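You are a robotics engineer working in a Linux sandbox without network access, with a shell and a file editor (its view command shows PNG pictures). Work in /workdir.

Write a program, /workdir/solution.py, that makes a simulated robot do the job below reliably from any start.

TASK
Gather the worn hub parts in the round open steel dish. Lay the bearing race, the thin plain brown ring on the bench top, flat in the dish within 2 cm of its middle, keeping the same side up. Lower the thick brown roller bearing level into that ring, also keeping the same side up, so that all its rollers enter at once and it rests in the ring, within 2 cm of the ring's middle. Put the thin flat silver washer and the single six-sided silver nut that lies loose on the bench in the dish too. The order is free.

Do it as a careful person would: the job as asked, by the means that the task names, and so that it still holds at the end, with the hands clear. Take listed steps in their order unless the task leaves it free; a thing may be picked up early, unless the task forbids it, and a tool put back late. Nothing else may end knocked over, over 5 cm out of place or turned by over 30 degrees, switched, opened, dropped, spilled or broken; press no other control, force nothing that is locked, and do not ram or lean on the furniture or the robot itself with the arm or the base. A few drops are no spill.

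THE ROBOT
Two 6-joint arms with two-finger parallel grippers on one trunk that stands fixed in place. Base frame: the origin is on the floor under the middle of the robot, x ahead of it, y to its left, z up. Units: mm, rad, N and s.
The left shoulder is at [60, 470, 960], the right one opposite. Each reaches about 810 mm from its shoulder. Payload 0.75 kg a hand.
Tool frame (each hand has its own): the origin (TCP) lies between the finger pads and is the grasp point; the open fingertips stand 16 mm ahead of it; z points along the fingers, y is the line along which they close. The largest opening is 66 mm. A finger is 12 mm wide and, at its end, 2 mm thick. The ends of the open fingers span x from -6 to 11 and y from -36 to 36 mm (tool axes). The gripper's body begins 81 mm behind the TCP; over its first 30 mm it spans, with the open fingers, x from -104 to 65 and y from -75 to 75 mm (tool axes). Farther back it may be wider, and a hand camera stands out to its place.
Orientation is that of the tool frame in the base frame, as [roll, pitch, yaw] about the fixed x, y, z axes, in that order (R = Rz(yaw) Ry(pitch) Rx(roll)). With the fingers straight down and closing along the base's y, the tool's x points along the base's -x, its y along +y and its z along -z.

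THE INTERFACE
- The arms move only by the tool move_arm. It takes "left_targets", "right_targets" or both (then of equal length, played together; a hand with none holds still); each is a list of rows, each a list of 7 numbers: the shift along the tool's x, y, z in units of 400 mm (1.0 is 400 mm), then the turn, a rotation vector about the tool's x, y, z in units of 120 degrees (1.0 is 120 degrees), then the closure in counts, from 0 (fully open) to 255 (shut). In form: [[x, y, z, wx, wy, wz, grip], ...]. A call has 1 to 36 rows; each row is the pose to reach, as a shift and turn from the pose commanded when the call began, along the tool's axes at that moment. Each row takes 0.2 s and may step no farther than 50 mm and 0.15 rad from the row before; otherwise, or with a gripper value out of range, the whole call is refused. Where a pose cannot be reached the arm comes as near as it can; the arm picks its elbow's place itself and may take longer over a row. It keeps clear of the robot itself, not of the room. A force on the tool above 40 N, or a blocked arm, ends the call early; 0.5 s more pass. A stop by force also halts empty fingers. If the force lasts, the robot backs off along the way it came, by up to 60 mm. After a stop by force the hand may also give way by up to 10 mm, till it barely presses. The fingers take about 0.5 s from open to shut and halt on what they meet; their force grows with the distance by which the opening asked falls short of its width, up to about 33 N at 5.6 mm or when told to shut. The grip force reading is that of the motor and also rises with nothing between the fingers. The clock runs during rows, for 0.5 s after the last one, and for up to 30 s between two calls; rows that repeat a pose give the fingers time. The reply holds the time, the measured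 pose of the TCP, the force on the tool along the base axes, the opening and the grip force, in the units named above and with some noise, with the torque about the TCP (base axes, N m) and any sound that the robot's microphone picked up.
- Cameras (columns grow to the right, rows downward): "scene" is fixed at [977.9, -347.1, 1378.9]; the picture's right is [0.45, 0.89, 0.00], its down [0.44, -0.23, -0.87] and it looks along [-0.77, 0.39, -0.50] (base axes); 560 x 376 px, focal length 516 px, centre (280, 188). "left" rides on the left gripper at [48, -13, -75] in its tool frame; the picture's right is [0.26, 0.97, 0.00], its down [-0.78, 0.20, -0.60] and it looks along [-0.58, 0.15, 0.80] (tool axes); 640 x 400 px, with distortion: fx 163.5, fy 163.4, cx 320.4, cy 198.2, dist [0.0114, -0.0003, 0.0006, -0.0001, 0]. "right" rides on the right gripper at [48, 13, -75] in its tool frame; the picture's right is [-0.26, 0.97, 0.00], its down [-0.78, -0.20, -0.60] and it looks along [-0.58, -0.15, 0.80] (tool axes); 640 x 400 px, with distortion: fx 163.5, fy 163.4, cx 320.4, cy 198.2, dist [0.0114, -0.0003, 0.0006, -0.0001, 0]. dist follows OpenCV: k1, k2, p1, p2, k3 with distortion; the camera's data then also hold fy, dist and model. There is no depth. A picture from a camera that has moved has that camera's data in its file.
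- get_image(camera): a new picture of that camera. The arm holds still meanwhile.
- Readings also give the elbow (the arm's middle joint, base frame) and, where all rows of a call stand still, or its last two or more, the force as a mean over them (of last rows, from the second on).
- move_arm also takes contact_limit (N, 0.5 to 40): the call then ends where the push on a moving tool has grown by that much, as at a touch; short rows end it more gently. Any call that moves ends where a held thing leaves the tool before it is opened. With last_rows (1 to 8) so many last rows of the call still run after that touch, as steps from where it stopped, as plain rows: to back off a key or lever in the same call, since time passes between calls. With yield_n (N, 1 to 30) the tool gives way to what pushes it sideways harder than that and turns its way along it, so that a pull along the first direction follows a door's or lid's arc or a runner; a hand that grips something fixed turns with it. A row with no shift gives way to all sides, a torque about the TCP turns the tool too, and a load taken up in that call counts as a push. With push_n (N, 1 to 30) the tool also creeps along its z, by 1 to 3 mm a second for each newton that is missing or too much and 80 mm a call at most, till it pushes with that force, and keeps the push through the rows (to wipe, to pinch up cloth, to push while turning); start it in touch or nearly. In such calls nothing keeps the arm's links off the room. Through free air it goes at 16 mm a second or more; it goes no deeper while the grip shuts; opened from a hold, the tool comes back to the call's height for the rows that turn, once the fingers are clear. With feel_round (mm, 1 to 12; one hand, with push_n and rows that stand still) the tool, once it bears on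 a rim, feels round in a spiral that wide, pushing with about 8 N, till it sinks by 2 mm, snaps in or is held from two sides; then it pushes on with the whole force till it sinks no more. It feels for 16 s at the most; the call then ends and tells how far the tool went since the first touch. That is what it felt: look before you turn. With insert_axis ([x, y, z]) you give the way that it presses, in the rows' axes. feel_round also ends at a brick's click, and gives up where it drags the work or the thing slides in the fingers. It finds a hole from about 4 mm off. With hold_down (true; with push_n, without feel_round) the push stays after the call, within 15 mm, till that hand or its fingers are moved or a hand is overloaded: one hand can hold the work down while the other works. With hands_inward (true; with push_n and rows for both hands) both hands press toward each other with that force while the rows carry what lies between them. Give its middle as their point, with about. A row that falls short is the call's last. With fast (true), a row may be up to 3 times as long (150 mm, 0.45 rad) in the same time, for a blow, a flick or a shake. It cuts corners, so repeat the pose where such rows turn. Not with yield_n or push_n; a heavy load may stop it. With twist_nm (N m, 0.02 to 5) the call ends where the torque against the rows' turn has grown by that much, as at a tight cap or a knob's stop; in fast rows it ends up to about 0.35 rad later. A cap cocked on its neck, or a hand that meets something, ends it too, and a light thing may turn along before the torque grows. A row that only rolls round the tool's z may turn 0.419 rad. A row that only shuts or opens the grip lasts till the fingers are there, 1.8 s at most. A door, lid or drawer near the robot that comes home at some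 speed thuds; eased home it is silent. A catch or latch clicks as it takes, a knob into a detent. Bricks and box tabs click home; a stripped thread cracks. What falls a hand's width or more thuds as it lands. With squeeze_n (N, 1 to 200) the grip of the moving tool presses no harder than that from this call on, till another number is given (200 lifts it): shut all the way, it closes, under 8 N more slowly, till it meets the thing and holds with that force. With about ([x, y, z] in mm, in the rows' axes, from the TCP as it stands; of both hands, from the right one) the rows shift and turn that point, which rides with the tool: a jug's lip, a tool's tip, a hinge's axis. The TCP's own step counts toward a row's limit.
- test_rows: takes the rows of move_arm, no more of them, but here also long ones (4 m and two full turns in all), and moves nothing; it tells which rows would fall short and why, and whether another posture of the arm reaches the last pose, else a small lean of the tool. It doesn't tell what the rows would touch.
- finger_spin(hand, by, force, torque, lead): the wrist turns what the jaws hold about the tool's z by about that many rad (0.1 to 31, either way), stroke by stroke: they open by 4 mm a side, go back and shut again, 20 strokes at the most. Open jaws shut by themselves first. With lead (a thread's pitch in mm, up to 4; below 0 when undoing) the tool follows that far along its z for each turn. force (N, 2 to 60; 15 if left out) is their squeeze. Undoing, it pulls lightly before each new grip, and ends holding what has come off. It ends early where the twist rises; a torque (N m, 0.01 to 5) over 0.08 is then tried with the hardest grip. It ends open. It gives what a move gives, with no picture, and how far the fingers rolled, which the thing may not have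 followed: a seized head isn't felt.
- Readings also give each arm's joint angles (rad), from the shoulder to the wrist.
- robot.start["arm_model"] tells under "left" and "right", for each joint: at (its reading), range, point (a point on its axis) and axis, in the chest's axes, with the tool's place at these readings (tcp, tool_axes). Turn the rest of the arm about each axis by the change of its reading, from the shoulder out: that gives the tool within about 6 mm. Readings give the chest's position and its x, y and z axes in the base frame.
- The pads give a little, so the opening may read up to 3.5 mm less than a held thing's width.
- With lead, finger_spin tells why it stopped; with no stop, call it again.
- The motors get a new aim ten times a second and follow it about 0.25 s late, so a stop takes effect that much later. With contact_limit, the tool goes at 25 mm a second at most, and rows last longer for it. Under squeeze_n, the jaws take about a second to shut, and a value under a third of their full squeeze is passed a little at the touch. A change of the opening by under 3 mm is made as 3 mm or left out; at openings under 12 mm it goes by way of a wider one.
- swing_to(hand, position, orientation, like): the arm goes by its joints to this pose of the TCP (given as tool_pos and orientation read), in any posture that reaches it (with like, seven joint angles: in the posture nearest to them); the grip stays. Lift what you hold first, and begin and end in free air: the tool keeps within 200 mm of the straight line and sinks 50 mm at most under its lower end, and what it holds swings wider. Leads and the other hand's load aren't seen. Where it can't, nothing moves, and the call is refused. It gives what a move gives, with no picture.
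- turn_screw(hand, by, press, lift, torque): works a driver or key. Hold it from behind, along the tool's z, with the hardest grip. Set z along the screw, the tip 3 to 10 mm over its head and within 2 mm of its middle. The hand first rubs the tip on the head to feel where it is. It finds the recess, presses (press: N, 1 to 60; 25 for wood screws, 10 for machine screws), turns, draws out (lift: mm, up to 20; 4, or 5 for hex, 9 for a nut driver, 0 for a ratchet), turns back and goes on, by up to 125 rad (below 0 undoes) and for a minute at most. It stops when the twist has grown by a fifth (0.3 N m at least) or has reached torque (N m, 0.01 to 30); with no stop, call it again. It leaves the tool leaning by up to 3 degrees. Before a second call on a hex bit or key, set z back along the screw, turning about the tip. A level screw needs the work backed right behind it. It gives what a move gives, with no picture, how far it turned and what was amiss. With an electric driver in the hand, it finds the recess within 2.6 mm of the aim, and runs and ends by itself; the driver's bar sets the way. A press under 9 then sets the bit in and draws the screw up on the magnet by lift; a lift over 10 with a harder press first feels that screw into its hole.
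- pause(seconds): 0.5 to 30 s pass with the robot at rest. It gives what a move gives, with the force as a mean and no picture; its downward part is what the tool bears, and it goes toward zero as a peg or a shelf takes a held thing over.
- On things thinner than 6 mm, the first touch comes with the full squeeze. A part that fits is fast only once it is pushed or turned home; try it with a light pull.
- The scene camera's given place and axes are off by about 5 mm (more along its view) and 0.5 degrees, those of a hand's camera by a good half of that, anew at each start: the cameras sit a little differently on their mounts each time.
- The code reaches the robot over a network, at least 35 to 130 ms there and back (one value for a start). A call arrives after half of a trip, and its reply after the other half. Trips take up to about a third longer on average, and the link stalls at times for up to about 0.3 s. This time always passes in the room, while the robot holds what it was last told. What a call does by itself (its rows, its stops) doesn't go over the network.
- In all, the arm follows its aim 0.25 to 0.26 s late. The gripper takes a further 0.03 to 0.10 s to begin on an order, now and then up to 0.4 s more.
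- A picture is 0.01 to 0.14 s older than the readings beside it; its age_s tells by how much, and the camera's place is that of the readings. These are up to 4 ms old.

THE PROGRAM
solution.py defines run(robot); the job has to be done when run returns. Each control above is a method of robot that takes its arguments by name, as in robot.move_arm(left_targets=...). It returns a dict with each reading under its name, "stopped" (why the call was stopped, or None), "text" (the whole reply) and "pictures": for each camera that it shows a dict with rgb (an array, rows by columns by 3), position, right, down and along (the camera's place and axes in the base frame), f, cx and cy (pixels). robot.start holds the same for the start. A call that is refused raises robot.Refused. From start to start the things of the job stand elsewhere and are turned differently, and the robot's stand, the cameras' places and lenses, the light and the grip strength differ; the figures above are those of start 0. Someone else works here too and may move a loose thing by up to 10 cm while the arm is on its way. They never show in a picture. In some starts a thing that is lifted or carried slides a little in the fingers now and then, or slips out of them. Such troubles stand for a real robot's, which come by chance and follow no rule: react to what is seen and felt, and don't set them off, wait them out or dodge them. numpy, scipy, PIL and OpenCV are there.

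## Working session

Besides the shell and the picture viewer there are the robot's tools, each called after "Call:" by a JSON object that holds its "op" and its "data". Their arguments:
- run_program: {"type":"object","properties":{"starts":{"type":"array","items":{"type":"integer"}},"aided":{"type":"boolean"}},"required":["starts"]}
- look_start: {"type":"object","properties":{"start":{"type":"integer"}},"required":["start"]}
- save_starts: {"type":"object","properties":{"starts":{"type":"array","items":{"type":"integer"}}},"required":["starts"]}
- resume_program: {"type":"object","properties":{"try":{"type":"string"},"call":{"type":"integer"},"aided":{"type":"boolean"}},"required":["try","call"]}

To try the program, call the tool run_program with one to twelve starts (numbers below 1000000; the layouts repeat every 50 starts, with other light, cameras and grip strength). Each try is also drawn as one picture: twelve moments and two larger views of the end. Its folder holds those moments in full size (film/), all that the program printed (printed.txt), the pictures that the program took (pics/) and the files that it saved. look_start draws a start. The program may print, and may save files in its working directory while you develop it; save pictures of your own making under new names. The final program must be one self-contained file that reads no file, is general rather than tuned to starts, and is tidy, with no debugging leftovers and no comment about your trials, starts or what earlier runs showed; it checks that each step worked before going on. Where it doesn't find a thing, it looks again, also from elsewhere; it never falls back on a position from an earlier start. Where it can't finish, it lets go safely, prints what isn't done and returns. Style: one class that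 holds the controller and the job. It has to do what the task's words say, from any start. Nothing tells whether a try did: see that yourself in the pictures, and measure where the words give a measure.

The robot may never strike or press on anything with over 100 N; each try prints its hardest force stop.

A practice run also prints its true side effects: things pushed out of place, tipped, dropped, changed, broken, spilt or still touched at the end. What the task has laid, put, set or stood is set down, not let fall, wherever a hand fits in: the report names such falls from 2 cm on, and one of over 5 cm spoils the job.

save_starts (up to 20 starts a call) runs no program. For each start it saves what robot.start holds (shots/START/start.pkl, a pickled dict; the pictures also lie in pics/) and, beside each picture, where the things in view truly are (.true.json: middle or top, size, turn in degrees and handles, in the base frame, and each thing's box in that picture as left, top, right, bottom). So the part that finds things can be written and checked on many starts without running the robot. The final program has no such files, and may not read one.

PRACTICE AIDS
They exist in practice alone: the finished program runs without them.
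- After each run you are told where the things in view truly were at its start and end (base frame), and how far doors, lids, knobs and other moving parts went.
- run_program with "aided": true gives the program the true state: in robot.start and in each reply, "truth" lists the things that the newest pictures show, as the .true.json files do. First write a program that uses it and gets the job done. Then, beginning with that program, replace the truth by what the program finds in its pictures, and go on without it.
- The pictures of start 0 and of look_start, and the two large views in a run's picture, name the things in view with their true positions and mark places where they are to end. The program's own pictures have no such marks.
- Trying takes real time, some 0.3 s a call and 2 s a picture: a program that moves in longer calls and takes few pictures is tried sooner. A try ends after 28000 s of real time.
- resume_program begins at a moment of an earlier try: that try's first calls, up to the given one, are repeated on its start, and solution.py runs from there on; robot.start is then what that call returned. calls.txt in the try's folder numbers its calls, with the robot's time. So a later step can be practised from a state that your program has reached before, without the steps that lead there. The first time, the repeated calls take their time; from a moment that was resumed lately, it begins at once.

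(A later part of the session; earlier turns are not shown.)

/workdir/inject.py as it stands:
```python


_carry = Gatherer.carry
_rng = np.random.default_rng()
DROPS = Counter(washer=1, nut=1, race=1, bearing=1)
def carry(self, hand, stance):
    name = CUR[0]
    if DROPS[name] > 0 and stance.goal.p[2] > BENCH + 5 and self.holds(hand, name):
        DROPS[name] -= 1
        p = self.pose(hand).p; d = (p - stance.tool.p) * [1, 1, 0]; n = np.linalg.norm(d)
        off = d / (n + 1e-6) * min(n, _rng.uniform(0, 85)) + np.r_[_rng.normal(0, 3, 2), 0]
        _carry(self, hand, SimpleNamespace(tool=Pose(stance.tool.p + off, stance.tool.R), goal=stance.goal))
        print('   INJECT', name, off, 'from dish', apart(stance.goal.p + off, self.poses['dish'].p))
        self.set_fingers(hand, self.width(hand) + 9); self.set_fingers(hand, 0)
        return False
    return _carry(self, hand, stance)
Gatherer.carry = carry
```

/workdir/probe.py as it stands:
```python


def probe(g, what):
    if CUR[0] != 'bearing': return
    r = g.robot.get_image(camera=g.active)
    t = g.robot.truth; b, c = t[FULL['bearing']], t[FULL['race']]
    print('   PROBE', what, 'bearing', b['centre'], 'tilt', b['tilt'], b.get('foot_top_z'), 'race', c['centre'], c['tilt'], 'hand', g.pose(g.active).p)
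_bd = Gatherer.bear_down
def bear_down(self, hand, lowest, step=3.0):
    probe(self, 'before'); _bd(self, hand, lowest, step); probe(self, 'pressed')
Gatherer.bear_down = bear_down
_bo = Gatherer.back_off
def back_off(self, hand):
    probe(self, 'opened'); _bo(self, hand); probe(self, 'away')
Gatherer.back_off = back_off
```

```bash
cd /workdir && wc -l core.py devlog.py inject.py probe.py solution.py && sed -n 1,420p core.py
```

```text
  1196 core.py
    78 devlog.py
    17 inject.py
    15 probe.py
  1289 solution.py
  2595 total
"""Gather the bearing race, the roller bearing, the washer and the nut in the steel dish."""
from collections import Counter, namedtuple
from types import SimpleNamespace

import cv2
import numpy as np
from scipy.ndimage import map_coordinates
from scipy.optimize import minimize
from scipy.spatial.transform import Rotation

HANDS = ("right", "left")
SIDE = {"right": -1, "left": 1}
UP = np.array([0.0, 0.0, 1.0])
BENCH = 900.0
MAP_CORNER, MAP_SHAPE = np.array([200.0, -600.0]), (520, 1200)

# Arm: the joints that move, and by how much each trails its aim (rad) when it turns up or down.
JOINTS = [0, 1, 3, 4, 5, 6]
LAGS = 1e-3 * np.array([[-2.5, -1.0, -8.5, -2.0, -2.5, -3.0], [2.5, 10.0, 9.5, 3.0, 4.5, 2.0]])
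LAGS_PER_MM_OF_REACH = 1e-5 * np.array([[0, 2.1, 1.5, 0, 0, 0], [0, 7.1, 1.1, 0, 0, 0]])
OPEN = 66.0

# Outline of a finger as (x, distance out from its pad, z) in the tool frame.
TIP_HEEL, TIP_LENGTH = np.array([8.0, 0.0, 15.5]), 9.5
FINGER_EDGES = (((15.5, 17.4, -20.0), (8.7, 4.4, 12.0), 14),
                ((5.6, 0.0, 15.5), (0.4, 0.0, 15.5), 8),
                ((-3.1, 0.4, 11.0), (-17.6, 4.4, -30.0), 14))
FINGER_HULL = np.array([[8, 0, 15.5], [-1.5, 0, 15.5], [8, 3, 15.5], [-1.5, 3, 15.5],
                        [20, 25, -41], [25, 26, -58], [25, 26, -66], [24, 5, -60],
                        [-22, 7, -63], [-22, 25, -63]], float)

# Each thing's size and its round edges as (radius, height, +1 if more silvery outside, slant of
# the face beside it). For the parts also the grip: the openings before and after it, the widths
# that show a hold, the heights of fingertips and contact, and where the middle lies sideways.
THINGS = {
    "dish": SimpleNamespace(
        radius=75.5, height=42.0, hollow=(58.5, 72.0),
        edges=((63.2, 13.5, -1, -1.2), (74.8, 41.8, -1, 0))),
    "race": SimpleNamespace(
        radius=32.7, height=14.0, hollow=(26.9, 31.0),
        edges=((32.0, 13.6, 0.5, 0), (26.9, 0.3, -1, -1.2), (32.6, 0.0, 1, 1.57)),
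        opening=24.0, release=13.0, held=(1.0, 13.0), tips=4.0, contact=10.0, sides=(-30.0, 30.0)),
    "bearing": SimpleNamespace(
        radius=28.5, height=17.0, hollow=(0, 0),
        edges=((15.4, 16.4, 1, 0), (22.6, 16.9, -1, 0), (28.4, 14.9, 0, 0)),
        opening=OPEN, release=OPEN, held=(48.0, 60.0), tips=11.5, contact=14.5, sides=(0.0,)),
    "washer": SimpleNamespace(
        radius=13.1, height=2.0, hollow=(0, 0), edges=((13.1, 2.0, -1, 0), (8.6, 2.0, 1, 0)),
        opening=40.0, release=31.0, held=(19.0, 29.0), tips=0.0, contact=1.3, sides=(0.0,)),
    "nut": SimpleNamespace(
        radius=11.0, height=11.0, hollow=(0, 0), edges=((5.5, 11.0, 1, 0), (9.7, 10.7, -1, 0)),
        opening=38.0, release=27.0, held=(7.0, 24.0), tips=2.5, contact=7.0, sides=(0.0,)),
}
ORDER, SMALL = ("washer", "nut", "race", "bearing"), ("washer", "nut")
FLOOR, FLOOR_RADIUS, SEAT, CARRY = BENCH + 14, 63.0, 3.5, BENCH + 61
WORK_MIDDLE, WORK_REACH = np.array([450.0, -70.0]), np.array([225.0, 450.0])
LEANS = np.radians([6, 13, 20, 27, 33, 39, 45, 50, 55])
SKEWS = np.radians([0, -20, 20, -40, 40, -65, 65, -90, 90])
LEVEL = np.eye(3)
FAINT, CLEAR, SURE = 0.33, 0.52, 0.66
TOO_TIGHT = 60.0

Pose = namedtuple("Pose", "p R")


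def turn(vector):
    return Rotation.from_rotvec(vector).as_matrix()


def turn_of(matrix):
    return Rotation.from_matrix(matrix).as_rotvec()


def cross_matrices(vectors):
    return np.cross(np.eye(3), vectors[:, None, :])


def leaning(heading, lean):
    """Tool axes with the fingers leaning from straight down toward a heading, closing level."""
    ahead = np.array([np.cos(heading), np.sin(heading), 0.0])
    z = ahead * np.sin(lean) - UP * np.cos(lean)
    y = np.cross(UP, ahead)
    return np.column_stack([np.cross(y, z), y, z])


def on_finger(points, side, width):
    return (np.asarray(points, float) + [0, width / 2, 0]) * [1, side, 1]


def plane_grid(corner, shape, step, z):
    x, y = np.meshgrid(*(c + step * np.arange(n) for c, n in zip(corner, shape)), indexing="ij")
    return np.dstack([x, y, np.full_like(x, z)]).astype(np.float32)


def pixels(view, local):
    """Pixel of each point given in the camera's own axes."""
    depth = np.maximum(local[..., 2], 1e-3)
    x, y = np.clip(local[..., 0] / depth, -9, 9), np.clip(local[..., 1] / depth, -9, 9)
    k1, k2, p1, p2, k3 = view.dist
    r2 = np.minimum(x * x + y * y, 8)
    gain = 1 + r2 * (k1 + r2 * (k2 + r2 * k3))
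    u = x * gain + 2 * p1 * x * y + p2 * (r2 + 2 * x * x)
    v = y * gain + p1 * (r2 + 2 * y * y) + 2 * p2 * x * y
    return np.stack([u * view.fx + view.cx, v * view.fy + view.cy], -1)


def project(view, points):
    return pixels(view, (points - view.p.astype(points.dtype)) @ view.R.astype(points.dtype))


def fineness(uv):
    """Picture pixels per grid step along the coarser direction."""
    a, b = np.gradient(uv, axis=0), np.gradient(uv, axis=1)
    area = np.abs(a[..., 0] * b[..., 1] - a[..., 1] * b[..., 0])
    return area / (np.sqrt((a * a + b * b).sum(2)) + 1e-6)


def masked_blur(image, weight, sigma):
    return (cv2.GaussianBlur(image * weight, (0, 0), sigma)
            / (cv2.GaussianBlur(weight, (0, 0), sigma) + 1e-4))


def flatten(view):
    """Store the view's picture of the bench grain as seen from above, 1 mm a pixel."""
    uv = project(view, plane_grid(MAP_CORNER, MAP_SHAPE, 1.0, BENCH))
    fine = fineness(uv)
    valid = (cv2.remap(view.mask, uv, None, cv2.INTER_NEAREST) > 0) & (fine > 0.2)
    weight = valid.astype(np.float32)
    grey = np.log(view.rgb.mean(2, dtype=np.float32) + 12)
    if valid.any() and np.median(fine[valid]) > 1:
        grey = cv2.GaussianBlur(grey, (0, 0), 0.8)
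    top = cv2.remap(grey, uv, None, cv2.INTER_CUBIC)
    grain = (masked_blur(top, weight, 0.9) - masked_blur(top, weight, 4)) * weight
    view.grain = grain / np.sqrt(cv2.GaussianBlur(grain ** 2, (0, 0), 4) + 0.015 ** 2)
    view.valid = valid.astype(np.uint8)
    view.detail = (np.minimum(fine, 1) * weight)[::8, ::8]
    view.flat_pose = view.p.copy(), view.R.copy()


def clutter_map(views):
    """A map of the bench that marks the red and blue trays, whose sockets pass for small parts."""
    grid, marks = plane_grid(MAP_CORNER, MAP_SHAPE, 1.0, BENCH), np.zeros(MAP_SHAPE, np.uint8)
    for view in views:
        red, green, blue = cv2.split(cv2.remap(view.rgb, project(view, grid), None, cv2.INTER_LINEAR))
        marks |= view.valid & (np.maximum(red, blue) > 2.0 * green + 20)
    marks = cv2.morphologyEx(marks, cv2.MORPH_CLOSE, np.ones((45, 45), np.uint8))
    return cv2.dilate(cv2.erode(marks, np.ones((9, 9), np.uint8)), np.ones((25, 25), np.uint8))


def peak_offset(around):
    """Sub-pixel offset of the summit in a 3 x 3 block, or None where it is no clear summit."""
    n = around.astype(float)
    mixed = (n[2, 2] + n[0, 0] - n[0, 2] - n[2, 0]) / 4
    bend = -np.array([[n[2, 1] + n[0, 1] - 2 * n[1, 1], mixed],
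                      [mixed, n[1, 2] + n[1, 0] - 2 * n[1, 1]]])
    if np.linalg.det(bend) < 1e-7:
        return None
    offset = np.linalg.solve(bend, [(n[2, 1] - n[0, 1]) / 2, (n[1, 2] - n[1, 0]) / 2])
    return offset if np.abs(offset).max() <= 1 else None


def link_views(view, other, coarse):
    """Sight lines of two views that meet at the same spots of the bench, or None."""
    half, reach, step, least, slack = (16, 36, 16, 0.3, 3.0) if coarse else (11, 4, 11, 0.45, 1.2)
    box = np.ones((2 * half + 1, 2 * half + 1), np.uint8)
    usable = cv2.erode(view.valid, box, borderValue=0)
    usable &= other.valid if coarse else cv2.erode(other.valid, box, borderValue=0)
    padded, span, pairs = np.pad(other.grain, reach), half + 2 * reach + 1, []
    for i, j in np.argwhere(usable[::step, ::step]) * step:
        patch = view.grain[i - half:i + half + 1, j - half:j + half + 1]
        score = cv2.matchTemplate(padded[i - half:i + span, j - half:j + span], patch,
                                  cv2.TM_CCOEFF_NORMED)
        _, best, _, (c, r) = cv2.minMaxLoc(score)
        if best > least and 0 < min(r, c) and max(r, c) < 2 * reach:
            offset = peak_offset(score[r - 1:r + 2, c - 1:c + 2])
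            if offset is not None:
                pairs.append([i, j, i + r - reach + offset[0], j + c - reach + offset[1]])
    if len(pairs) < 10:
        return None
    pairs = np.array(pairs)
    _, agree = cv2.findHomography(pairs[:, :2], pairs[:, 2:], cv2.RANSAC, slack, maxIters=3000)
    if agree is None or agree.sum() < 10:
        return None
    ends = []
    for v, cells in zip((view, other), np.hsplit(pairs[agree[:, 0] > 0], 2)):
        spots = np.column_stack([MAP_CORNER + cells, np.full(len(cells), BENCH)])
        rays = (spots - v.flat_pose[0]) @ v.flat_pose[1]
        ends.append((v, rays / np.linalg.norm(rays, axis=1, keepdims=True)))
    return sorted(ends, key=lambda end: (end[0].p[2] - BENCH) / end[0].fx)


def link_terms(link):
    """Misses of a link's sight lines, their weights and their slopes by both views' poses."""
    (a, rays_a), (b, rays_b) = link
    down = rays_a @ a.R.T
    length = (BENCH - a.p[2]) / down[:, 2]
    toward = a.p + down * length[:, None] - b.p
    distance = np.linalg.norm(toward, axis=1)
    toward /= distance[:, None]
    seen = rays_b @ b.R.T
    along_bench = np.eye(3) - down[:, :, None] / down[:, 2, None, None] * UP
    across = (np.eye(3) - toward[:, :, None] * toward[:, None, :]) / distance[:, None, None]
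    swing = -length[:, None, None] * along_bench @ cross_matrices(down)
    slopes = ((a, across @ np.concatenate([along_bench, swing], 2)),
              (b, np.concatenate([-across, cross_matrices(seen)], 2)))
    miss = toward - seen
    noise = np.maximum(0.35 / b.fx, 0.25 / distance) ** 2
    excess = (miss ** 2).sum(1) / noise
    return miss, 1 / noise / (1 + excess / max(1.0, 3 * np.median(excess))), slopes


def adjust(views, links, rounds=6):
    """Shift and turn the views so that all links agree, as near to their readings as may be."""
    slot = {id(v): slice(6 * k, 6 * k + 6) for k, v in enumerate(views)}
    same_camera = np.array([[a.camera == b.camera for b in views] for a in views])
    shared = np.concatenate([v.shared_doubt for v in views])
    own = np.concatenate([v.own_doubt for v in views])
    trust = np.linalg.inv(np.kron(same_camera, np.eye(6)) * np.outer(shared, shared)
                          + np.diag(own ** 2))
    for _ in range(rounds):
        off = np.concatenate([np.r_[v.p - v.guess[0], turn_of(v.R @ v.guess[1].T)] for v in views])
        normal, pull = trust.copy(), trust @ off
        for link in links:
            miss, weight, slopes = link_terms(link)
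            slopes = [(slot[id(v)], slope) for v, slope in slopes if id(v) in slot]
            for row, slope in slopes:
                weighted = (slope * weight[:, None, None]).reshape(-1, 6).T
                pull[row] += weighted @ miss.ravel()
                for column, other in slopes:
                    normal[row, column] += weighted @ other.reshape(-1, 6)
        for v, step in zip(views, -np.linalg.solve(normal, pull).reshape(-1, 6)):
            v.p, v.R = v.p + step[:3], turn(step[3:]) @ v.R


def fit_mount(views, place, axes):
    """Where the camera sits in the tool frame, from the open fingers' outline in its pictures."""
    grey = np.mean([np.sqrt(v.rgb.mean(2)) for v in views], 0)
    grey = cv2.GaussianBlur(grey, (0, 0), 0.7)
    points, onward, sides = [], [], []
    for side in (-1, 1):
        for first, last, count in FINGER_EDGES:
            edge = on_finger(np.linspace(first, last, count), side, views[0].width)
            points.append(edge)
            onward.append(edge + 0.01 * (edge[-1] - edge[0]))
            sides += [side] * count
    points, onward = np.vstack(points), np.vstack(onward)

    def contrast(shifts, gap):
        at = place + np.atleast_2d(shifts)[:, None]
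        uv = pixels(views[0], (points - at) @ axes)
        along = pixels(views[0], (onward - at) @ axes) - uv
        out = along[..., ::-1] * [-1, 1] * np.array(sides)[:, None]
        out *= gap / np.linalg.norm(out, axis=-1, keepdims=True)
        outside, inside = (map_coordinates(grey, (uv + o).T[::-1], order=1) for o in (out, -out))
        return np.clip(outside - inside, -1, 4).mean(0)

    steps = np.arange(-10, 10.1, 1.0)
    shifts = np.stack(np.meshgrid(steps, steps, steps), -1).reshape(-1, 3)
    shift = shifts[contrast(shifts, 2.0).argmax()]
    simplex = shift + np.vstack([np.zeros(3), 0.7 * np.eye(3)])
    return place + minimize(lambda s: -contrast(s, 0.8)[0], shift, method="Nelder-Mead",
                            options={"initial_simplex": simplex, "xatol": 0.03}).x


def edge_field(rgb):
    """For each pixel: the direction of its edge (as a doubled angle) and the way to more silver."""
    red, green, blue = cv2.split(np.log(rgb.astype(np.float32) + 12))
    tones = np.dstack([(red + green + blue) / 3, 1.5 * (blue - red), 0.9 * (red + blue - 2 * green)])
    tones = cv2.GaussianBlur(tones, (0, 0), 0.6)
    slope = (cv2.Sobel(tones, -1, 1, 0) + 1j * cv2.Sobel(tones, -1, 0, 1)) / 8
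    energy = (np.abs(slope) ** 2).sum(2)
    scale = (energy + cv2.GaussianBlur(energy, (0, 0), 2)) / 2 + 0.008 ** 2
    fields = (slope ** 2).sum(2) / scale, slope[..., :2].sum(2) / np.sqrt(scale)
    return np.dstack(fields).astype(np.complex64).view(np.float32)


def edge_score(thing, views, feet, tilt, count):
    """How well the thing's round edges fit with its foot at each place, and how much is in sight."""
    radii, heights, signs, slants = np.array(thing.edges, np.float32).T[..., None]
    around = np.linspace(0, 2 * np.pi, count, endpoint=False)
    outline, faces = (np.dstack([r * np.cos(around), r * np.sin(around), z + 0 * around]) @ tilt.T
                      for r, z in ((radii, heights), (np.sin(slants), np.cos(slants))))
    evidence, seen = np.zeros((2, len(feet)))
    on_wood = 0.4 * (feet[:, 2, None, None] < BENCH + 5).astype(np.float32)
    for view in views:
        local = ((feet - view.p) @ view.R).astype(np.float32)
        inside = np.flatnonzero(np.abs(pixels(view, local) / [view.cx, view.cy] - 1).max(1) < 1.3)
        for first in range(0, len(inside), 2000):
            some = inside[first:first + 2000]
            points = local[some, None, None] + (outline @ view.R).astype(np.float32)
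            uv = pixels(view, points).reshape(len(some), -1, 2)
            spots = uv.view(np.complex64).reshape(points.shape[:3])
            outward = 1j * (np.roll(spots, -1, 2) - np.roll(spots, 1, 2))
            length = np.abs(outward) + 1e-6
            field = cv2.remap(view.field, uv, None, cv2.INTER_LINEAR).view(np.complex64)
            lines, silver = np.moveaxis(field, 2, 0).reshape(2, *spots.shape)
            weight = np.minimum(length * count / (4 * np.pi * radii), 1)
            weight *= cv2.remap(view.mask, uv, None, cv2.INTER_NEAREST).reshape(spots.shape) > 0
            weight *= np.einsum("neki,eki->nek", points, (faces @ view.R).astype(np.float32)) < 0
            undo = np.conj(outward) / length
            bent = undo ** 2
            bent -= (bent * weight).sum((1, 2), keepdims=True) / (weight.sum((1, 2), keepdims=True) + 1e-6)
            agree = (lines * bent + on_wood[some] * signs * silver * undo).real
            evidence[some] += (agree * weight).mean((1, 2))
            seen[some] += (np.abs(bent) ** 2 * weight).mean((1, 2))
    return evidence / (seen + 0.2) / (1 + 0.7 * on_wood[:, 0, 0]), seen


def best_pose(thing, views, options):
    """The best seen of the options, each a tilt with its feet and their penalties, and its score."""
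    best = -9.0, None
    for tilt, feet, penalty in options:
        scores = edge_score(thing, views, feet, tilt, 16 if thing.radius < 20 else 24)[0] - penalty
        if len(feet) and scores.max() > best[0]:
            best = scores.max(), Pose(feet[scores.argmax()], tilt)
    return best


def refine(thing, views, pose, loose):
    """Shift a pose sideways, and where loose also raise and tilt it, to its best score."""
    def varied(step):
        step = np.r_[step, 0, 0, 0][:5]
        R = turn(np.r_[step[3:], 0] / thing.radius) @ pose.R
        return Pose(pose.p + step[:3] + (pose.R - R)[:, 2] * thing.height, R)

    def cost(step):
        p, R = varied(step)
        return 0.001 * step @ step - edge_score(thing, views, p[None], R, 48)[0][0]

    simplex = np.eye(6, 5, -1) if loose else np.eye(3, 2, -1)
    result = minimize(cost, simplex[0], method="Nelder-Mead",
                      options={"initial_simplex": simplex, "xatol": 0.05, "fatol": 1e-3})
    return -result.fun, varied(result.x)


def slope_of(pose):
    return np.degrees(np.arccos(np.clip(pose.R[2, 2], -1, 1)))


def apart(a, b):
    return np.linalg.norm((a - b)[..., :2], axis=-1)


def circle(count):
    angles = np.linspace(0, 2 * np.pi, count, endpoint=False)
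    return np.column_stack([np.cos(angles), np.sin(angles), 0 * angles])


def outline(view, thing, pose, heights, margin):
    """A picture-sized mask of what the thing covers between these heights."""
    rims = np.vstack([circle(24) * (thing.radius + margin) + UP * z for z in heights])
    corners = project(view, pose.p + rims @ pose.R.T).round().astype(np.int32)
    return cv2.fillConvexPoly(np.zeros_like(view.mask), cv2.convexHull(corners), 255)


def hand_points(hand, inner, outer):
    """Points on the fingers, sweeping between two openings, and on the rail and the camera."""
    back = np.arange(0, 78, 3.0)
    points = [np.column_stack([x, side * y, 15.5 - back])
              for x in (8 + 0.21 * back, np.maximum(-1.5 - 0.35 * back, -23))
              for y in (inner / 2 + 0.1 * back, outer / 2 + np.minimum(3 + 0.4 * back, 26))
              for side in (-1, 1)]
    body = [(x, y, -81) for x in (24, -24) for y in range(-75, 76, 5)]
    body += [(x, -SIDE[hand] * y, z) for x, z in ((42, -80), (49, -75), (56, -69), (61, -75), (65, -82))
             for y in range(1, 27, 5)]
    return np.vstack(points + [body])


def clearance(points, poses):
    """Least distance from a set of points, or from each of many sets, to the things at these poses."""
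    least = np.full(points.shape[:-2], 99.0)
    for name, (p, R) in poses.items():
        thing, local = THINGS[name], (points - p) @ R
        r, z = np.hypot(local[..., 0], local[..., 1]), local[..., 2]
        hollow = np.interp(z, (0, thing.height), thing.hollow)
        beside = np.maximum(np.maximum(r - thing.radius, hollow - r), 0)
        least = np.minimum(least, np.hypot(beside, np.maximum(z - thing.height, 0)).min(-1))
    return least


def propped(thing, feet, poses):
    """Tilts at which a thing could rest on the others, each with the places where it could."""
    for name in set(poses) - {"dish"}:
        below, off = THINGS[name], apart(feet, poses[name].p)
        on_top = feet[(below.hollow[0] / 2 <= off) & (off < below.radius)]
        yield LEVEL, on_top * [1, 1, 0] + UP * (poses[name].p[2] + below.height)
    slopes = np.radians((15, 30) if thing.radius < 20 else (7, 14, 21, 29, 38))
    feet = feet[clearance(feet[:, None], poses) < thing.radius + 4]
    for slope in slopes:
        for hinge in circle(int(6 + 18 * slope)):
            tilt, raised = turn(hinge * slope), feet + UP * thing.radius * np.sin(slope)
            underside = circle(16) * thing.radius @ tilt.T
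            yield tilt, raised[clearance(raised[:, None] + underside[underside[:, 2] > 0], poses) < 3]


def places_in_dish(name, middle, others):
    """Free places for a part and their costs: the race near the middle, small parts out of its way."""
    size = THINGS[name].radius
    if name == "race":
        rings = [(radius, 0, (radius / 7) ** 2) for radius in (1, 5, 8, 10)]
    else:
        rings = [(FLOOR_RADIUS - 4 - size - inset, lift, 0.3 * inset + 0.8 * lift)
                 for inset in (0, 3, 6) for lift in (0, 6, 12)]
    places = np.vstack([middle + radius * circle(24) + UP * lift for radius, lift, _ in rings])
    gaps = np.full(len(places), 10.0)
    for other, p in others.items():
        gaps = np.minimum(gaps, apart(places, p) - THINGS[other].radius - size)
    costs = np.repeat([cost for _, _, cost in rings], 24) + ((10 - gaps) / 3.5) ** 2
    if name in SMALL and "race" not in others:
        costs += [2 * places_in_dish("race", middle, {**others, name: p})[1].min(initial=12)
                  for p in places]
    return places[gaps > 0], costs[gaps > 0]


def grip_on(thing, lean, side):
    """The tool's pose in the frame of a rightly gripped part, whose origin is its foot."""
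    rise, tip = thing.contact - thing.tips, TIP_LENGTH
    back = -rise * np.tan(lean + 0.21)
    front = min(rise / np.tan(lean),
                tip * np.cos(lean) - (rise - tip * np.sin(lean)) * np.tan(lean - 0.34))
```

```bash
cd /workdir && sed -n 420,820p core.py
```

```text
                tip * np.cos(lean) - (rise - tip * np.sin(lean)) * np.tan(lean - 0.34))
    ahead = (back + front) / 2 if thing.tips else np.interp(lean, (0.1, 0.35), (1.5, -1.0))
    R = leaning(0, lean)
    return Pose(np.array([-ahead, -side, thing.tips]) - R @ TIP_HEEL, R)


def holding(part, heading, grip):
    """The tool's pose that has a part at its pose, seen from a heading."""
    R = part.R @ turn(UP * heading)
    return Pose(part.p + R @ grip.p, R @ grip.R)


def strain(arm, p, R):
    """How awkward a true tool pose is for the arm; infinite where it is out of safe reach."""
    fingers = (R @ arm.twist.T)[:, 2]
    wrist = p - arm.shift - arm.hand_length * fingers - arm.shoulder
    span, out = np.linalg.norm(wrist), np.hypot(*wrist[:2])
    if not 190 < span < 600:
        return np.inf
    pitch = np.arctan2(wrist[2], out) - np.arccos(span / 606)
    bend = np.arccos(fingers @ np.r_[wrist[:2] / out * np.cos(pitch), np.sin(pitch)])
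    excess = np.array([(span - 565) / 14, (270 - span) / 30, (0.7 - bend) / 0.15])
    return (np.maximum(excess, 0) ** 2).sum() if bend > 0.3 else np.inf


def forward(arm, angles):
    """Tool place, tool axes and Jacobian at these joint angles."""
    R, t, axes, pivots = np.eye(3), np.zeros(3), [], []
    for axis, pivot, step in zip(arm.axes, arm.pivots, turn(arm.axes * (angles - arm.zero)[:, None])):
        axes.append(R @ axis)
        pivots.append(R @ pivot + t)
        t, R = t + R @ (pivot - step @ pivot), R @ step
    p = R @ arm.tcp + t
    return p, R @ arm.tool_axes, np.vstack([np.cross(axes, p - np.array(pivots)).T, np.array(axes).T])


def inverse(arm, p, R, angles, limits=(-9, 9)):
    """Joint angles near the given ones that bring the tool to this pose, or nearest to it."""
    scale = np.array([1, 1, 1, 200, 200, 200.0])
    for _ in range(40):
        now, axes, jacobian = forward(arm, angles)
        jacobian = jacobian * scale[:, None]
        miss = np.r_[p - now, turn_of(R @ axes.T)] * scale
        step = np.linalg.solve(jacobian.T @ jacobian + 25 * np.eye(6), jacobian.T @ miss)
        angles = np.clip(angles + step / max(1, np.abs(step).max() / 0.2), *limits)
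        if np.abs(step).max() < 2e-5:
            break
    return angles


def true_pose(arm, angles):
    """The tool's pose at these joint readings, set right by what the hand's camera has shown."""
    p, R, _ = forward(arm, angles + arm.bias)
    return Pose(p + arm.shift, R @ arm.twist)


def fit_bias(arm):
    """The errors of the joint readings that best explain where the camera has found the tool."""
    scale = np.array([1, 1, 1, 400, 400, 400.0])
    doubt = np.repeat([0.04, 2.0, 0.01, 4.0], [6, 3, 3, 3])
    normal, pull = np.diag(doubt ** -2), np.zeros(15)
    for angles, seen in arm.fixes[-24:]:
        p, R, jacobian = forward(arm, angles + arm.bias)
        miss = (np.r_[seen.p - p, turn_of(seen.R @ R.T)] + jacobian @ arm.bias) * scale
        slopes = np.hstack([jacobian, np.kron(np.eye(2), R), np.eye(6, 3)]) * scale[:, None]
        normal += slopes.T @ slopes
        pull += slopes.T @ miss
    return np.linalg.solve(normal, pull)[:6]


def short_steps(arm, first, last):
    """Joint aims from after the first to the last, near enough together for one row each."""
    (p0, R0, _), (p1, R1, _) = forward(arm, first), forward(arm, last)
    if np.linalg.norm(p1 - p0) < 46 and np.linalg.norm(turn_of(R0.T @ R1)) < 0.14:
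        return [last]
    middle = (first + last) / 2
    return short_steps(arm, first, middle) + short_steps(arm, middle, last)


def lags_at(arm, p):
    return LAGS + LAGS_PER_MM_OF_REACH * np.linalg.norm((p - arm.shoulder)[:2])


class Gatherer:
    """The controller and the job."""

    def __init__(self, robot):
        self.robot = robot
        self.reply = robot.start
        self.keys = []
        self.clutter = None
        self.poses = {}
        self.set_down = set()
        self.free_places = []
        self.failed_stances = []
        self.active = None
        self.arms = {hand: self.describe_arm(hand) for hand in HANDS}

    # ---- moving ----

    def describe_arm(self, hand):
        start = self.robot.start
        model, chest = start["arm_model"][hand], np.array(start["chest position"])
        axes, pivots = np.array(model["axis"])[JOINTS], np.array(model["point"])[JOINTS] + chest
        limits = np.array(model["range"])[JOINTS].T.copy()
        limits[0, 2] = 0.4
        arm = SimpleNamespace(
            zero=np.array(model["at"])[JOINTS], limits=limits, pivots=pivots,
            axes=axes / np.linalg.norm(axes, axis=1, keepdims=True),
            tcp=np.array(model["tcp"]) + chest, tool_axes=turn(turn_of(np.array(model["tool_axes"]).T)),
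            shoulder=pivots[1], hand_length=np.linalg.norm(model["tcp"] + chest - pivots[4]),
            closure=0, fixes=[], bias=np.zeros(6), shift=np.zeros(3), twist=np.eye(3))
        p, R = self.reading(hand)
        arm.aim = arm.zero - lags_at(arm, p).mean(0)
        picture = start["pictures"][hand]
        camera_axes = np.column_stack([picture[k] for k in ("right", "down", "along")])
        arm.mount = R.T @ (picture["position"] - p), turn(turn_of(R.T @ camera_axes))
        return arm

    def reading(self, hand):
        return (np.array(self.reply[hand + "_tool_pos"], float),
                Rotation.from_euler("xyz", self.reply[hand + "_orientation"]).as_matrix())

    def pose(self, hand):
        return true_pose(self.arms[hand], self.angles(hand))

    def angles(self, hand):
        coarse = np.array(self.reply[hand + "_joint angles"])[JOINTS]
        return inverse(self.arms[hand], *self.reading(hand), coarse)

    def width(self, hand):
        return self.reply[hand + "_gripper_width"]

    def play(self, hand, aims, **options):
        """Run through these joint aims; False if the robot stopped on the way."""
        arm = self.arms[hand]
        aims = [aim for pair in zip([arm.aim] + aims, aims) for aim in short_steps(arm, *pair)]
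        for first in range(0, len(aims), 36):
            chunk, rows = aims[first:first + 36], []
            p0, R0, _ = forward(arm, arm.aim)
            for aim in chunk:
                p, R, _ = forward(arm, aim)
                row = [*(R0.T @ (p - p0) / 400), *(turn_of(R0.T @ R) / np.radians(120))]
                rows.append([float(value) for value in row] + [arm.closure])
            self.reply = self.robot.move_arm(**{hand + "_targets": rows}, **options)
            arm.aim = chunk[-1]
            if self.reply["stopped"]:
                arm.aim = self.angles(hand) - lags_at(arm, self.reading(hand)[0]).mean(0)
                return False
        return True

    def drive(self, hand, path, free=True, **options):
        """Move through these joint angles, aiming each joint past its friction."""
        arm, start = self.arms[hand], self.angles(hand)
        lag = goal = start - arm.aim
        anchor, way, aims = start, np.zeros(6), []
        for angles in path:
            lags = lags_at(arm, forward(arm, angles)[0])
            moving = np.abs(angles - anchor) > 0.001
            way = np.where(moving, np.sign(angles - anchor), way)
            anchor = np.where(moving, angles, anchor)
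            goal = np.where(way > 0, np.minimum(start - arm.aim, lags[0]),
                            np.where(way < 0, np.maximum(start - arm.aim, lags[1]), goal))
            if len(path) > 2:
                goal = np.where(way > 0, lags[0], np.where(way < 0, lags[1], goal))
            lag = lag + np.clip(goal - lag, -0.025, 0.025)
            aims.append(angles - lag)
        while np.abs(goal - lag).max() > 1e-6:
            lag = lag + np.clip(goal - lag, -0.025, 0.025)
            aims.append(angles - lag)
        done = self.play(hand, aims + aims[-1:], **options)
        if done and free:
            now = self.angles(hand)
            moved = (way != 0) & (np.abs(now - start) > 0.004)
            surplus = now - arm.aim - np.where(way > 0, *lags)
            arm.aim = arm.aim + 0.3 * moved * np.clip(surplus, -0.015, 0.015)
        return done

    def follow(self, hand, poses, step=20.0, **options):
        """Move through true poses on straight lines."""
        arm, (p0, R0), path = self.arms[hand], self.pose(hand), [self.angles(hand)]
        for p1, R1 in poses:
            swing = turn_of(R0.T @ R1)
            count = int(max(np.linalg.norm(p1 - p0) / step, np.linalg.norm(swing) / 0.09)) + 1
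            for share in np.arange(1, count + 1) / count:
                p, R = p0 + (p1 - p0) * share - arm.shift, R0 @ turn(swing * share) @ arm.twist.T
                path.append(inverse(arm, p, R, path[-1] + arm.bias, arm.limits) - arm.bias)
            p0, R0 = p1, R1
        return self.drive(hand, path[1:], **options)

    def nudge(self, hand, p, R, **options):
        """Correct a small miss, sparing the stiff shoulder at the cost of a slight turn."""
        (now, axes), angles = self.pose(hand), self.angles(hand)
        scale = np.array([1, 1, 1, 90, 90, 90.0])
        jacobian = forward(self.arms[hand], angles + self.arms[hand].bias)[2] * scale[:, None]
        miss = np.r_[p - now, turn_of(R @ axes.T)] * scale
        for damping in ([25, 1e9, 25, 25, 25, 25], [25, 4000, 25, 25, 25, 25]):
            step = np.linalg.solve(jacobian.T @ jacobian + np.diag(damping), jacobian.T @ miss)
            if np.linalg.norm(jacobian @ step - miss) < 1.8:
                break
        return self.drive(hand, [angles + step], **options)

    def settle(self, hand, p, R, across=1.0, upright=2.0, tries=5):
        """Move to a true pose in free air and correct until the readings agree."""
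        for attempt in range(tries + 1):
            now, axes = self.pose(hand)
            miss, askew = now - p, np.linalg.norm(turn_of(R.T @ axes))
            if np.linalg.norm(miss[:2]) < across and abs(miss[2]) < upright and askew < 0.025:
                return True
            if attempt == tries:
                return False
            if np.linalg.norm(miss) > 9 or askew > 0.05:
                self.follow(hand, [(p, R)], step=12.0)
            else:
                self.nudge(hand, p, R)

    def set_fingers(self, hand, width, **options):
        arm = self.arms[hand]
        arm.closure = int(round(255 * (1 - np.clip(width / OPEN, 0, 1))))
        self.play(hand, [arm.aim] * 3, **options)

    # ---- seeing ----

    def snap(self, camera):
        """Take a picture and give it as a view at the pose that the readings suggest."""
        picture = self.robot.get_image(camera=camera)["pictures"][camera]
        R = turn(turn_of(np.column_stack([picture[k] for k in ("right", "down", "along")])))
        view = SimpleNamespace(
            camera=camera, rgb=picture["rgb"], field=edge_field(picture["rgb"]),
            p=np.array(picture["position"], float), R=R,
            fx=picture["f"], fy=picture.get("fy", picture["f"]),
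            cx=picture["cx"] - 0.5, cy=picture["cy"] - 0.5,
            dist=[float(k) for k in picture.get("dist", [0] * 5)],
            mask=np.full(picture["rgb"].shape[:2], 255, np.uint8),
            shared_doubt=np.repeat([6.0, 0.01], 3), own_doubt=np.repeat([0.1, 1e-4], 3))
        if camera in HANDS:
            arm = self.arms[camera]
            place, axes = arm.mount
            view.width = self.width(camera)
            view.angles = inverse(arm, self.reading(camera)[0], R @ axes.T, self.angles(camera))
            tool = true_pose(arm, view.angles)
            view.p, view.R = tool.p + tool.R @ place, tool.R @ axes
            view.shared_doubt = np.repeat([0.0, 0.0] if arm.fixes else [6.0, 0.07], 3)
            view.own_doubt = np.repeat([0.7, 0.003] if arm.fixes else [1.5, 0.012], 3)
            self.mask_fingers(view, 4 if arm.fixes else 12)
        view.guess = view.p.copy(), view.R.copy()
        return view

    def mask_fingers(self, view, margin):
        place, axes = self.arms[view.camera].mount
        view.mask[:] = 255
        for side in (-1, 1):
            outline = pixels(view, (on_finger(FINGER_HULL, side, view.width) - place) @ axes)
            cv2.fillConvexPoly(view.mask, cv2.convexHull(outline.round().astype(np.int32)), 0)
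        view.mask[int(view.cy + view.fy * 0.7):] = 0
        view.mask = cv2.erode(view.mask, np.ones((2 * margin + 1, 2 * margin + 1), np.uint8))

    def register(self, view):
        """Fix the view's true pose by the bench grain that earlier views show too."""
        links = []
        for coarse in (True, False, False):
            flatten(view)
            overlap = [(np.minimum(view.detail, key.detail) ** 2).sum() for key in self.keys]
            nearest = [self.keys[k] for k in np.argsort(overlap)[::-1][:3 if coarse else 4]]
            links = [link for link in (link_views(view, key, coarse) for key in nearest) if link]
            if links:
                adjust([view], links)
        view.support = sum(len(link[0][1]) for link in links)
        if not links:
            view.p, view.R = view.guess
        return links

    def learn_pose(self, view):
        arm = self.arms[view.camera]
        place, axes = arm.mount
        seen = Pose(view.p - view.R @ axes.T @ place, view.R @ axes.T)
        arm.fixes.append((view.angles, seen))
        arm.bias = fit_bias(arm)
        p, R, _ = forward(arm, view.angles + arm.bias)
        arm.shift, arm.twist = seen.p - p, R.T @ seen.R

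    def look(self, hand):
        """A view from a hand; where the bench grain fixes it well, the arm learns from it."""
        view = self.snap(hand)
        self.register(view)
        if view.support < (60 if np.linalg.norm(view.p - view.guess[0]) < 3.5 else 300):
            view.p, view.R = view.guess
            return view
        self.learn_pose(view)
        if view.support > 300 and view.width > OPEN - 4 and len(self.keys) < 24:
            self.keys.append(view)
        return view

    def survey(self):
        """Picture the bench from above with both hands; gives the views."""
        views = [self.snap("scene")]
        for hand in HANDS:
            side = SIDE[hand]
            for x, z, lean in ((330, 1110, 3), (420, 1105, 12), (480, 1085, 26)):
                R = leaning(np.radians(-15 * side), np.radians(lean))
                self.follow(hand, [(np.array([x, 190.0 * side, z]), R)], step=28.0)
                views.append(self.snap(hand))
            self.park(hand)
        links, self.keys = [], views[:1]
        flatten(views[0])
        for hand in HANDS:
            arm, own = self.arms[hand], [v for v in views if v.camera == hand]
            place, axes = arm.mount
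            arm.mount = fit_mount(own, place, axes), axes
            for view in own:
                view.p = view.p + view.R @ axes.T @ (arm.mount[0] - place)
                view.guess = view.p.copy(), view.R.copy()
                self.mask_fingers(view, 4)
                links += self.register(view)
                self.keys.append(view)
        adjust(views, links)
        for view in views:
            flatten(view)
            if view.camera in HANDS:
                self.learn_pose(view)
        self.clutter = clutter_map(views[1:])
        return views

    def park(self, hand):
        p, R = self.pose(hand)
        home = np.array([330.0, 400.0 * SIDE[hand], 1100.0])
        self.follow(hand, [(home, leaning(np.radians(-15 * SIDE[hand]), 0.1))], step=28.0)

    def inside(self, name):
        return ({name, "dish"} <= set(self.poses) and name != "dish"
                and apart(self.poses[name].p, self.poses["dish"].p) < FLOOR_RADIUS)

    def in_race(self, name, p):
        return name == "bearing" and "race" in self.poses and apart(p, self.poses["race"].p) < 9

    def ground_of(self, name):
        return FLOOR if self.inside(name) else BENCH

    def neighbours(self, name, ground):
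        """The other things on this ground; the race and the bearing don't count for each other."""
        return {other: pose for other, pose in self.poses.items()
                if other != name != "dish" and self.ground_of(other) == ground
                and {name, other} != {"bearing", "race"}}

    def unhidden(self, view, name, ground):
        """The view without what the other known things cover of this ground."""
        mask = view.mask.copy()
        if ground == FLOOR:
            mask &= outline(view, THINGS["dish"], self.poses["dish"], [THINGS["dish"].height], 0)
        for other, pose in self.neighbours(name, ground).items():
            mask &= ~outline(view, THINGS[other], pose, [0, THINGS[other].height], 0.5)
        return SimpleNamespace(**{**vars(view), "mask": mask})

    def resting_places(self, name, middle, reach, ground):
        """A grid of places round a point where a thing's foot could stand."""
        thing, reach = THINGS[name], np.broadcast_to(reach, 2)
        step = 1.0 if reach[0] < 15 else 1.6 if name in SMALL else 2.2
        feet = plane_grid(middle[:2] - reach, (2 * reach / step + 1).astype(int), step, ground)
        feet = feet.reshape(-1, 3).astype(float)
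        if ground == FLOOR:
            feet = feet[apart(feet, self.poses["dish"].p) < FLOOR_RADIUS + 6 - thing.radius]
        else:
            feet = feet[map_coordinates(self.clutter, (feet[:, :2] - MAP_CORNER).T, order=0, cval=1) == 0]
        return feet + np.outer(self.in_race(name, feet), UP * SEAT)

    def find(self, name, views, middle, reach, ground, tumbled=False):
        """Score and pose of a thing within reach of a point: level, or also tilted if tumbled."""
        thing, feet = THINGS[name], self.resting_places(name, middle, reach, ground)
        views, options = [self.unhidden(view, name, ground) for view in views], [(LEVEL, feet, 0.0)]
        if tumbled:
            others = {other: pose for other, pose in self.poses.items() if other != name}
            options += [(tilt, places, 0.05) for tilt, places in propped(thing, feet, others)]
        if tumbled and name == "nut":
            options += [(turn(hinge * np.pi / 2), feet + UP * 9.5, 0.05) for hinge in circle(12)]
        score, pose = best_pose(thing, views, options)
        if pose is not None:
            score, pose = refine(thing, views, pose, loose=slope_of(pose) > 1)
            score -= 0.05 * (slope_of(pose) > 1)
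            log("find", name, reach, score, pose.p, slope_of(pose))
        return score, pose

    def in_sight(self, name, views):
        (p, R), ground = self.poses[name], self.ground_of(name)
        views = [self.unhidden(view, name, ground) for view in views]
        return edge_score(THINGS[name], views, p[None], R, 24)[1][0] > 0.35

    def track(self, name, views, closely=False):
        """Look for a thing where it was and, if it has gone, round about; True if it is seen."""
        last, ground = self.poses[name], self.ground_of(name)
        due = name == "dish" or self.in_sight(name, views)
        if not (due or closely):
            return False
        lay_level = slope_of(last) < 1 and last.p[2] < ground + SEAT + 1
        score, pose = self.find(name, views, last.p, 7, ground, closely or not lay_level)
        if due and score < CLEAR:
            for other_ground in {ground, BENCH}:
                far_score, far = self.find(name, views, last.p, 125, other_ground)
                if far_score > max(CLEAR + 0.06, score + 0.15):
                    score, pose = far_score, far
        if name == "dish" and score > CLEAR and apart(pose.p, last.p) > 6:
            for other in list(filter(self.inside, ORDER)):
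```

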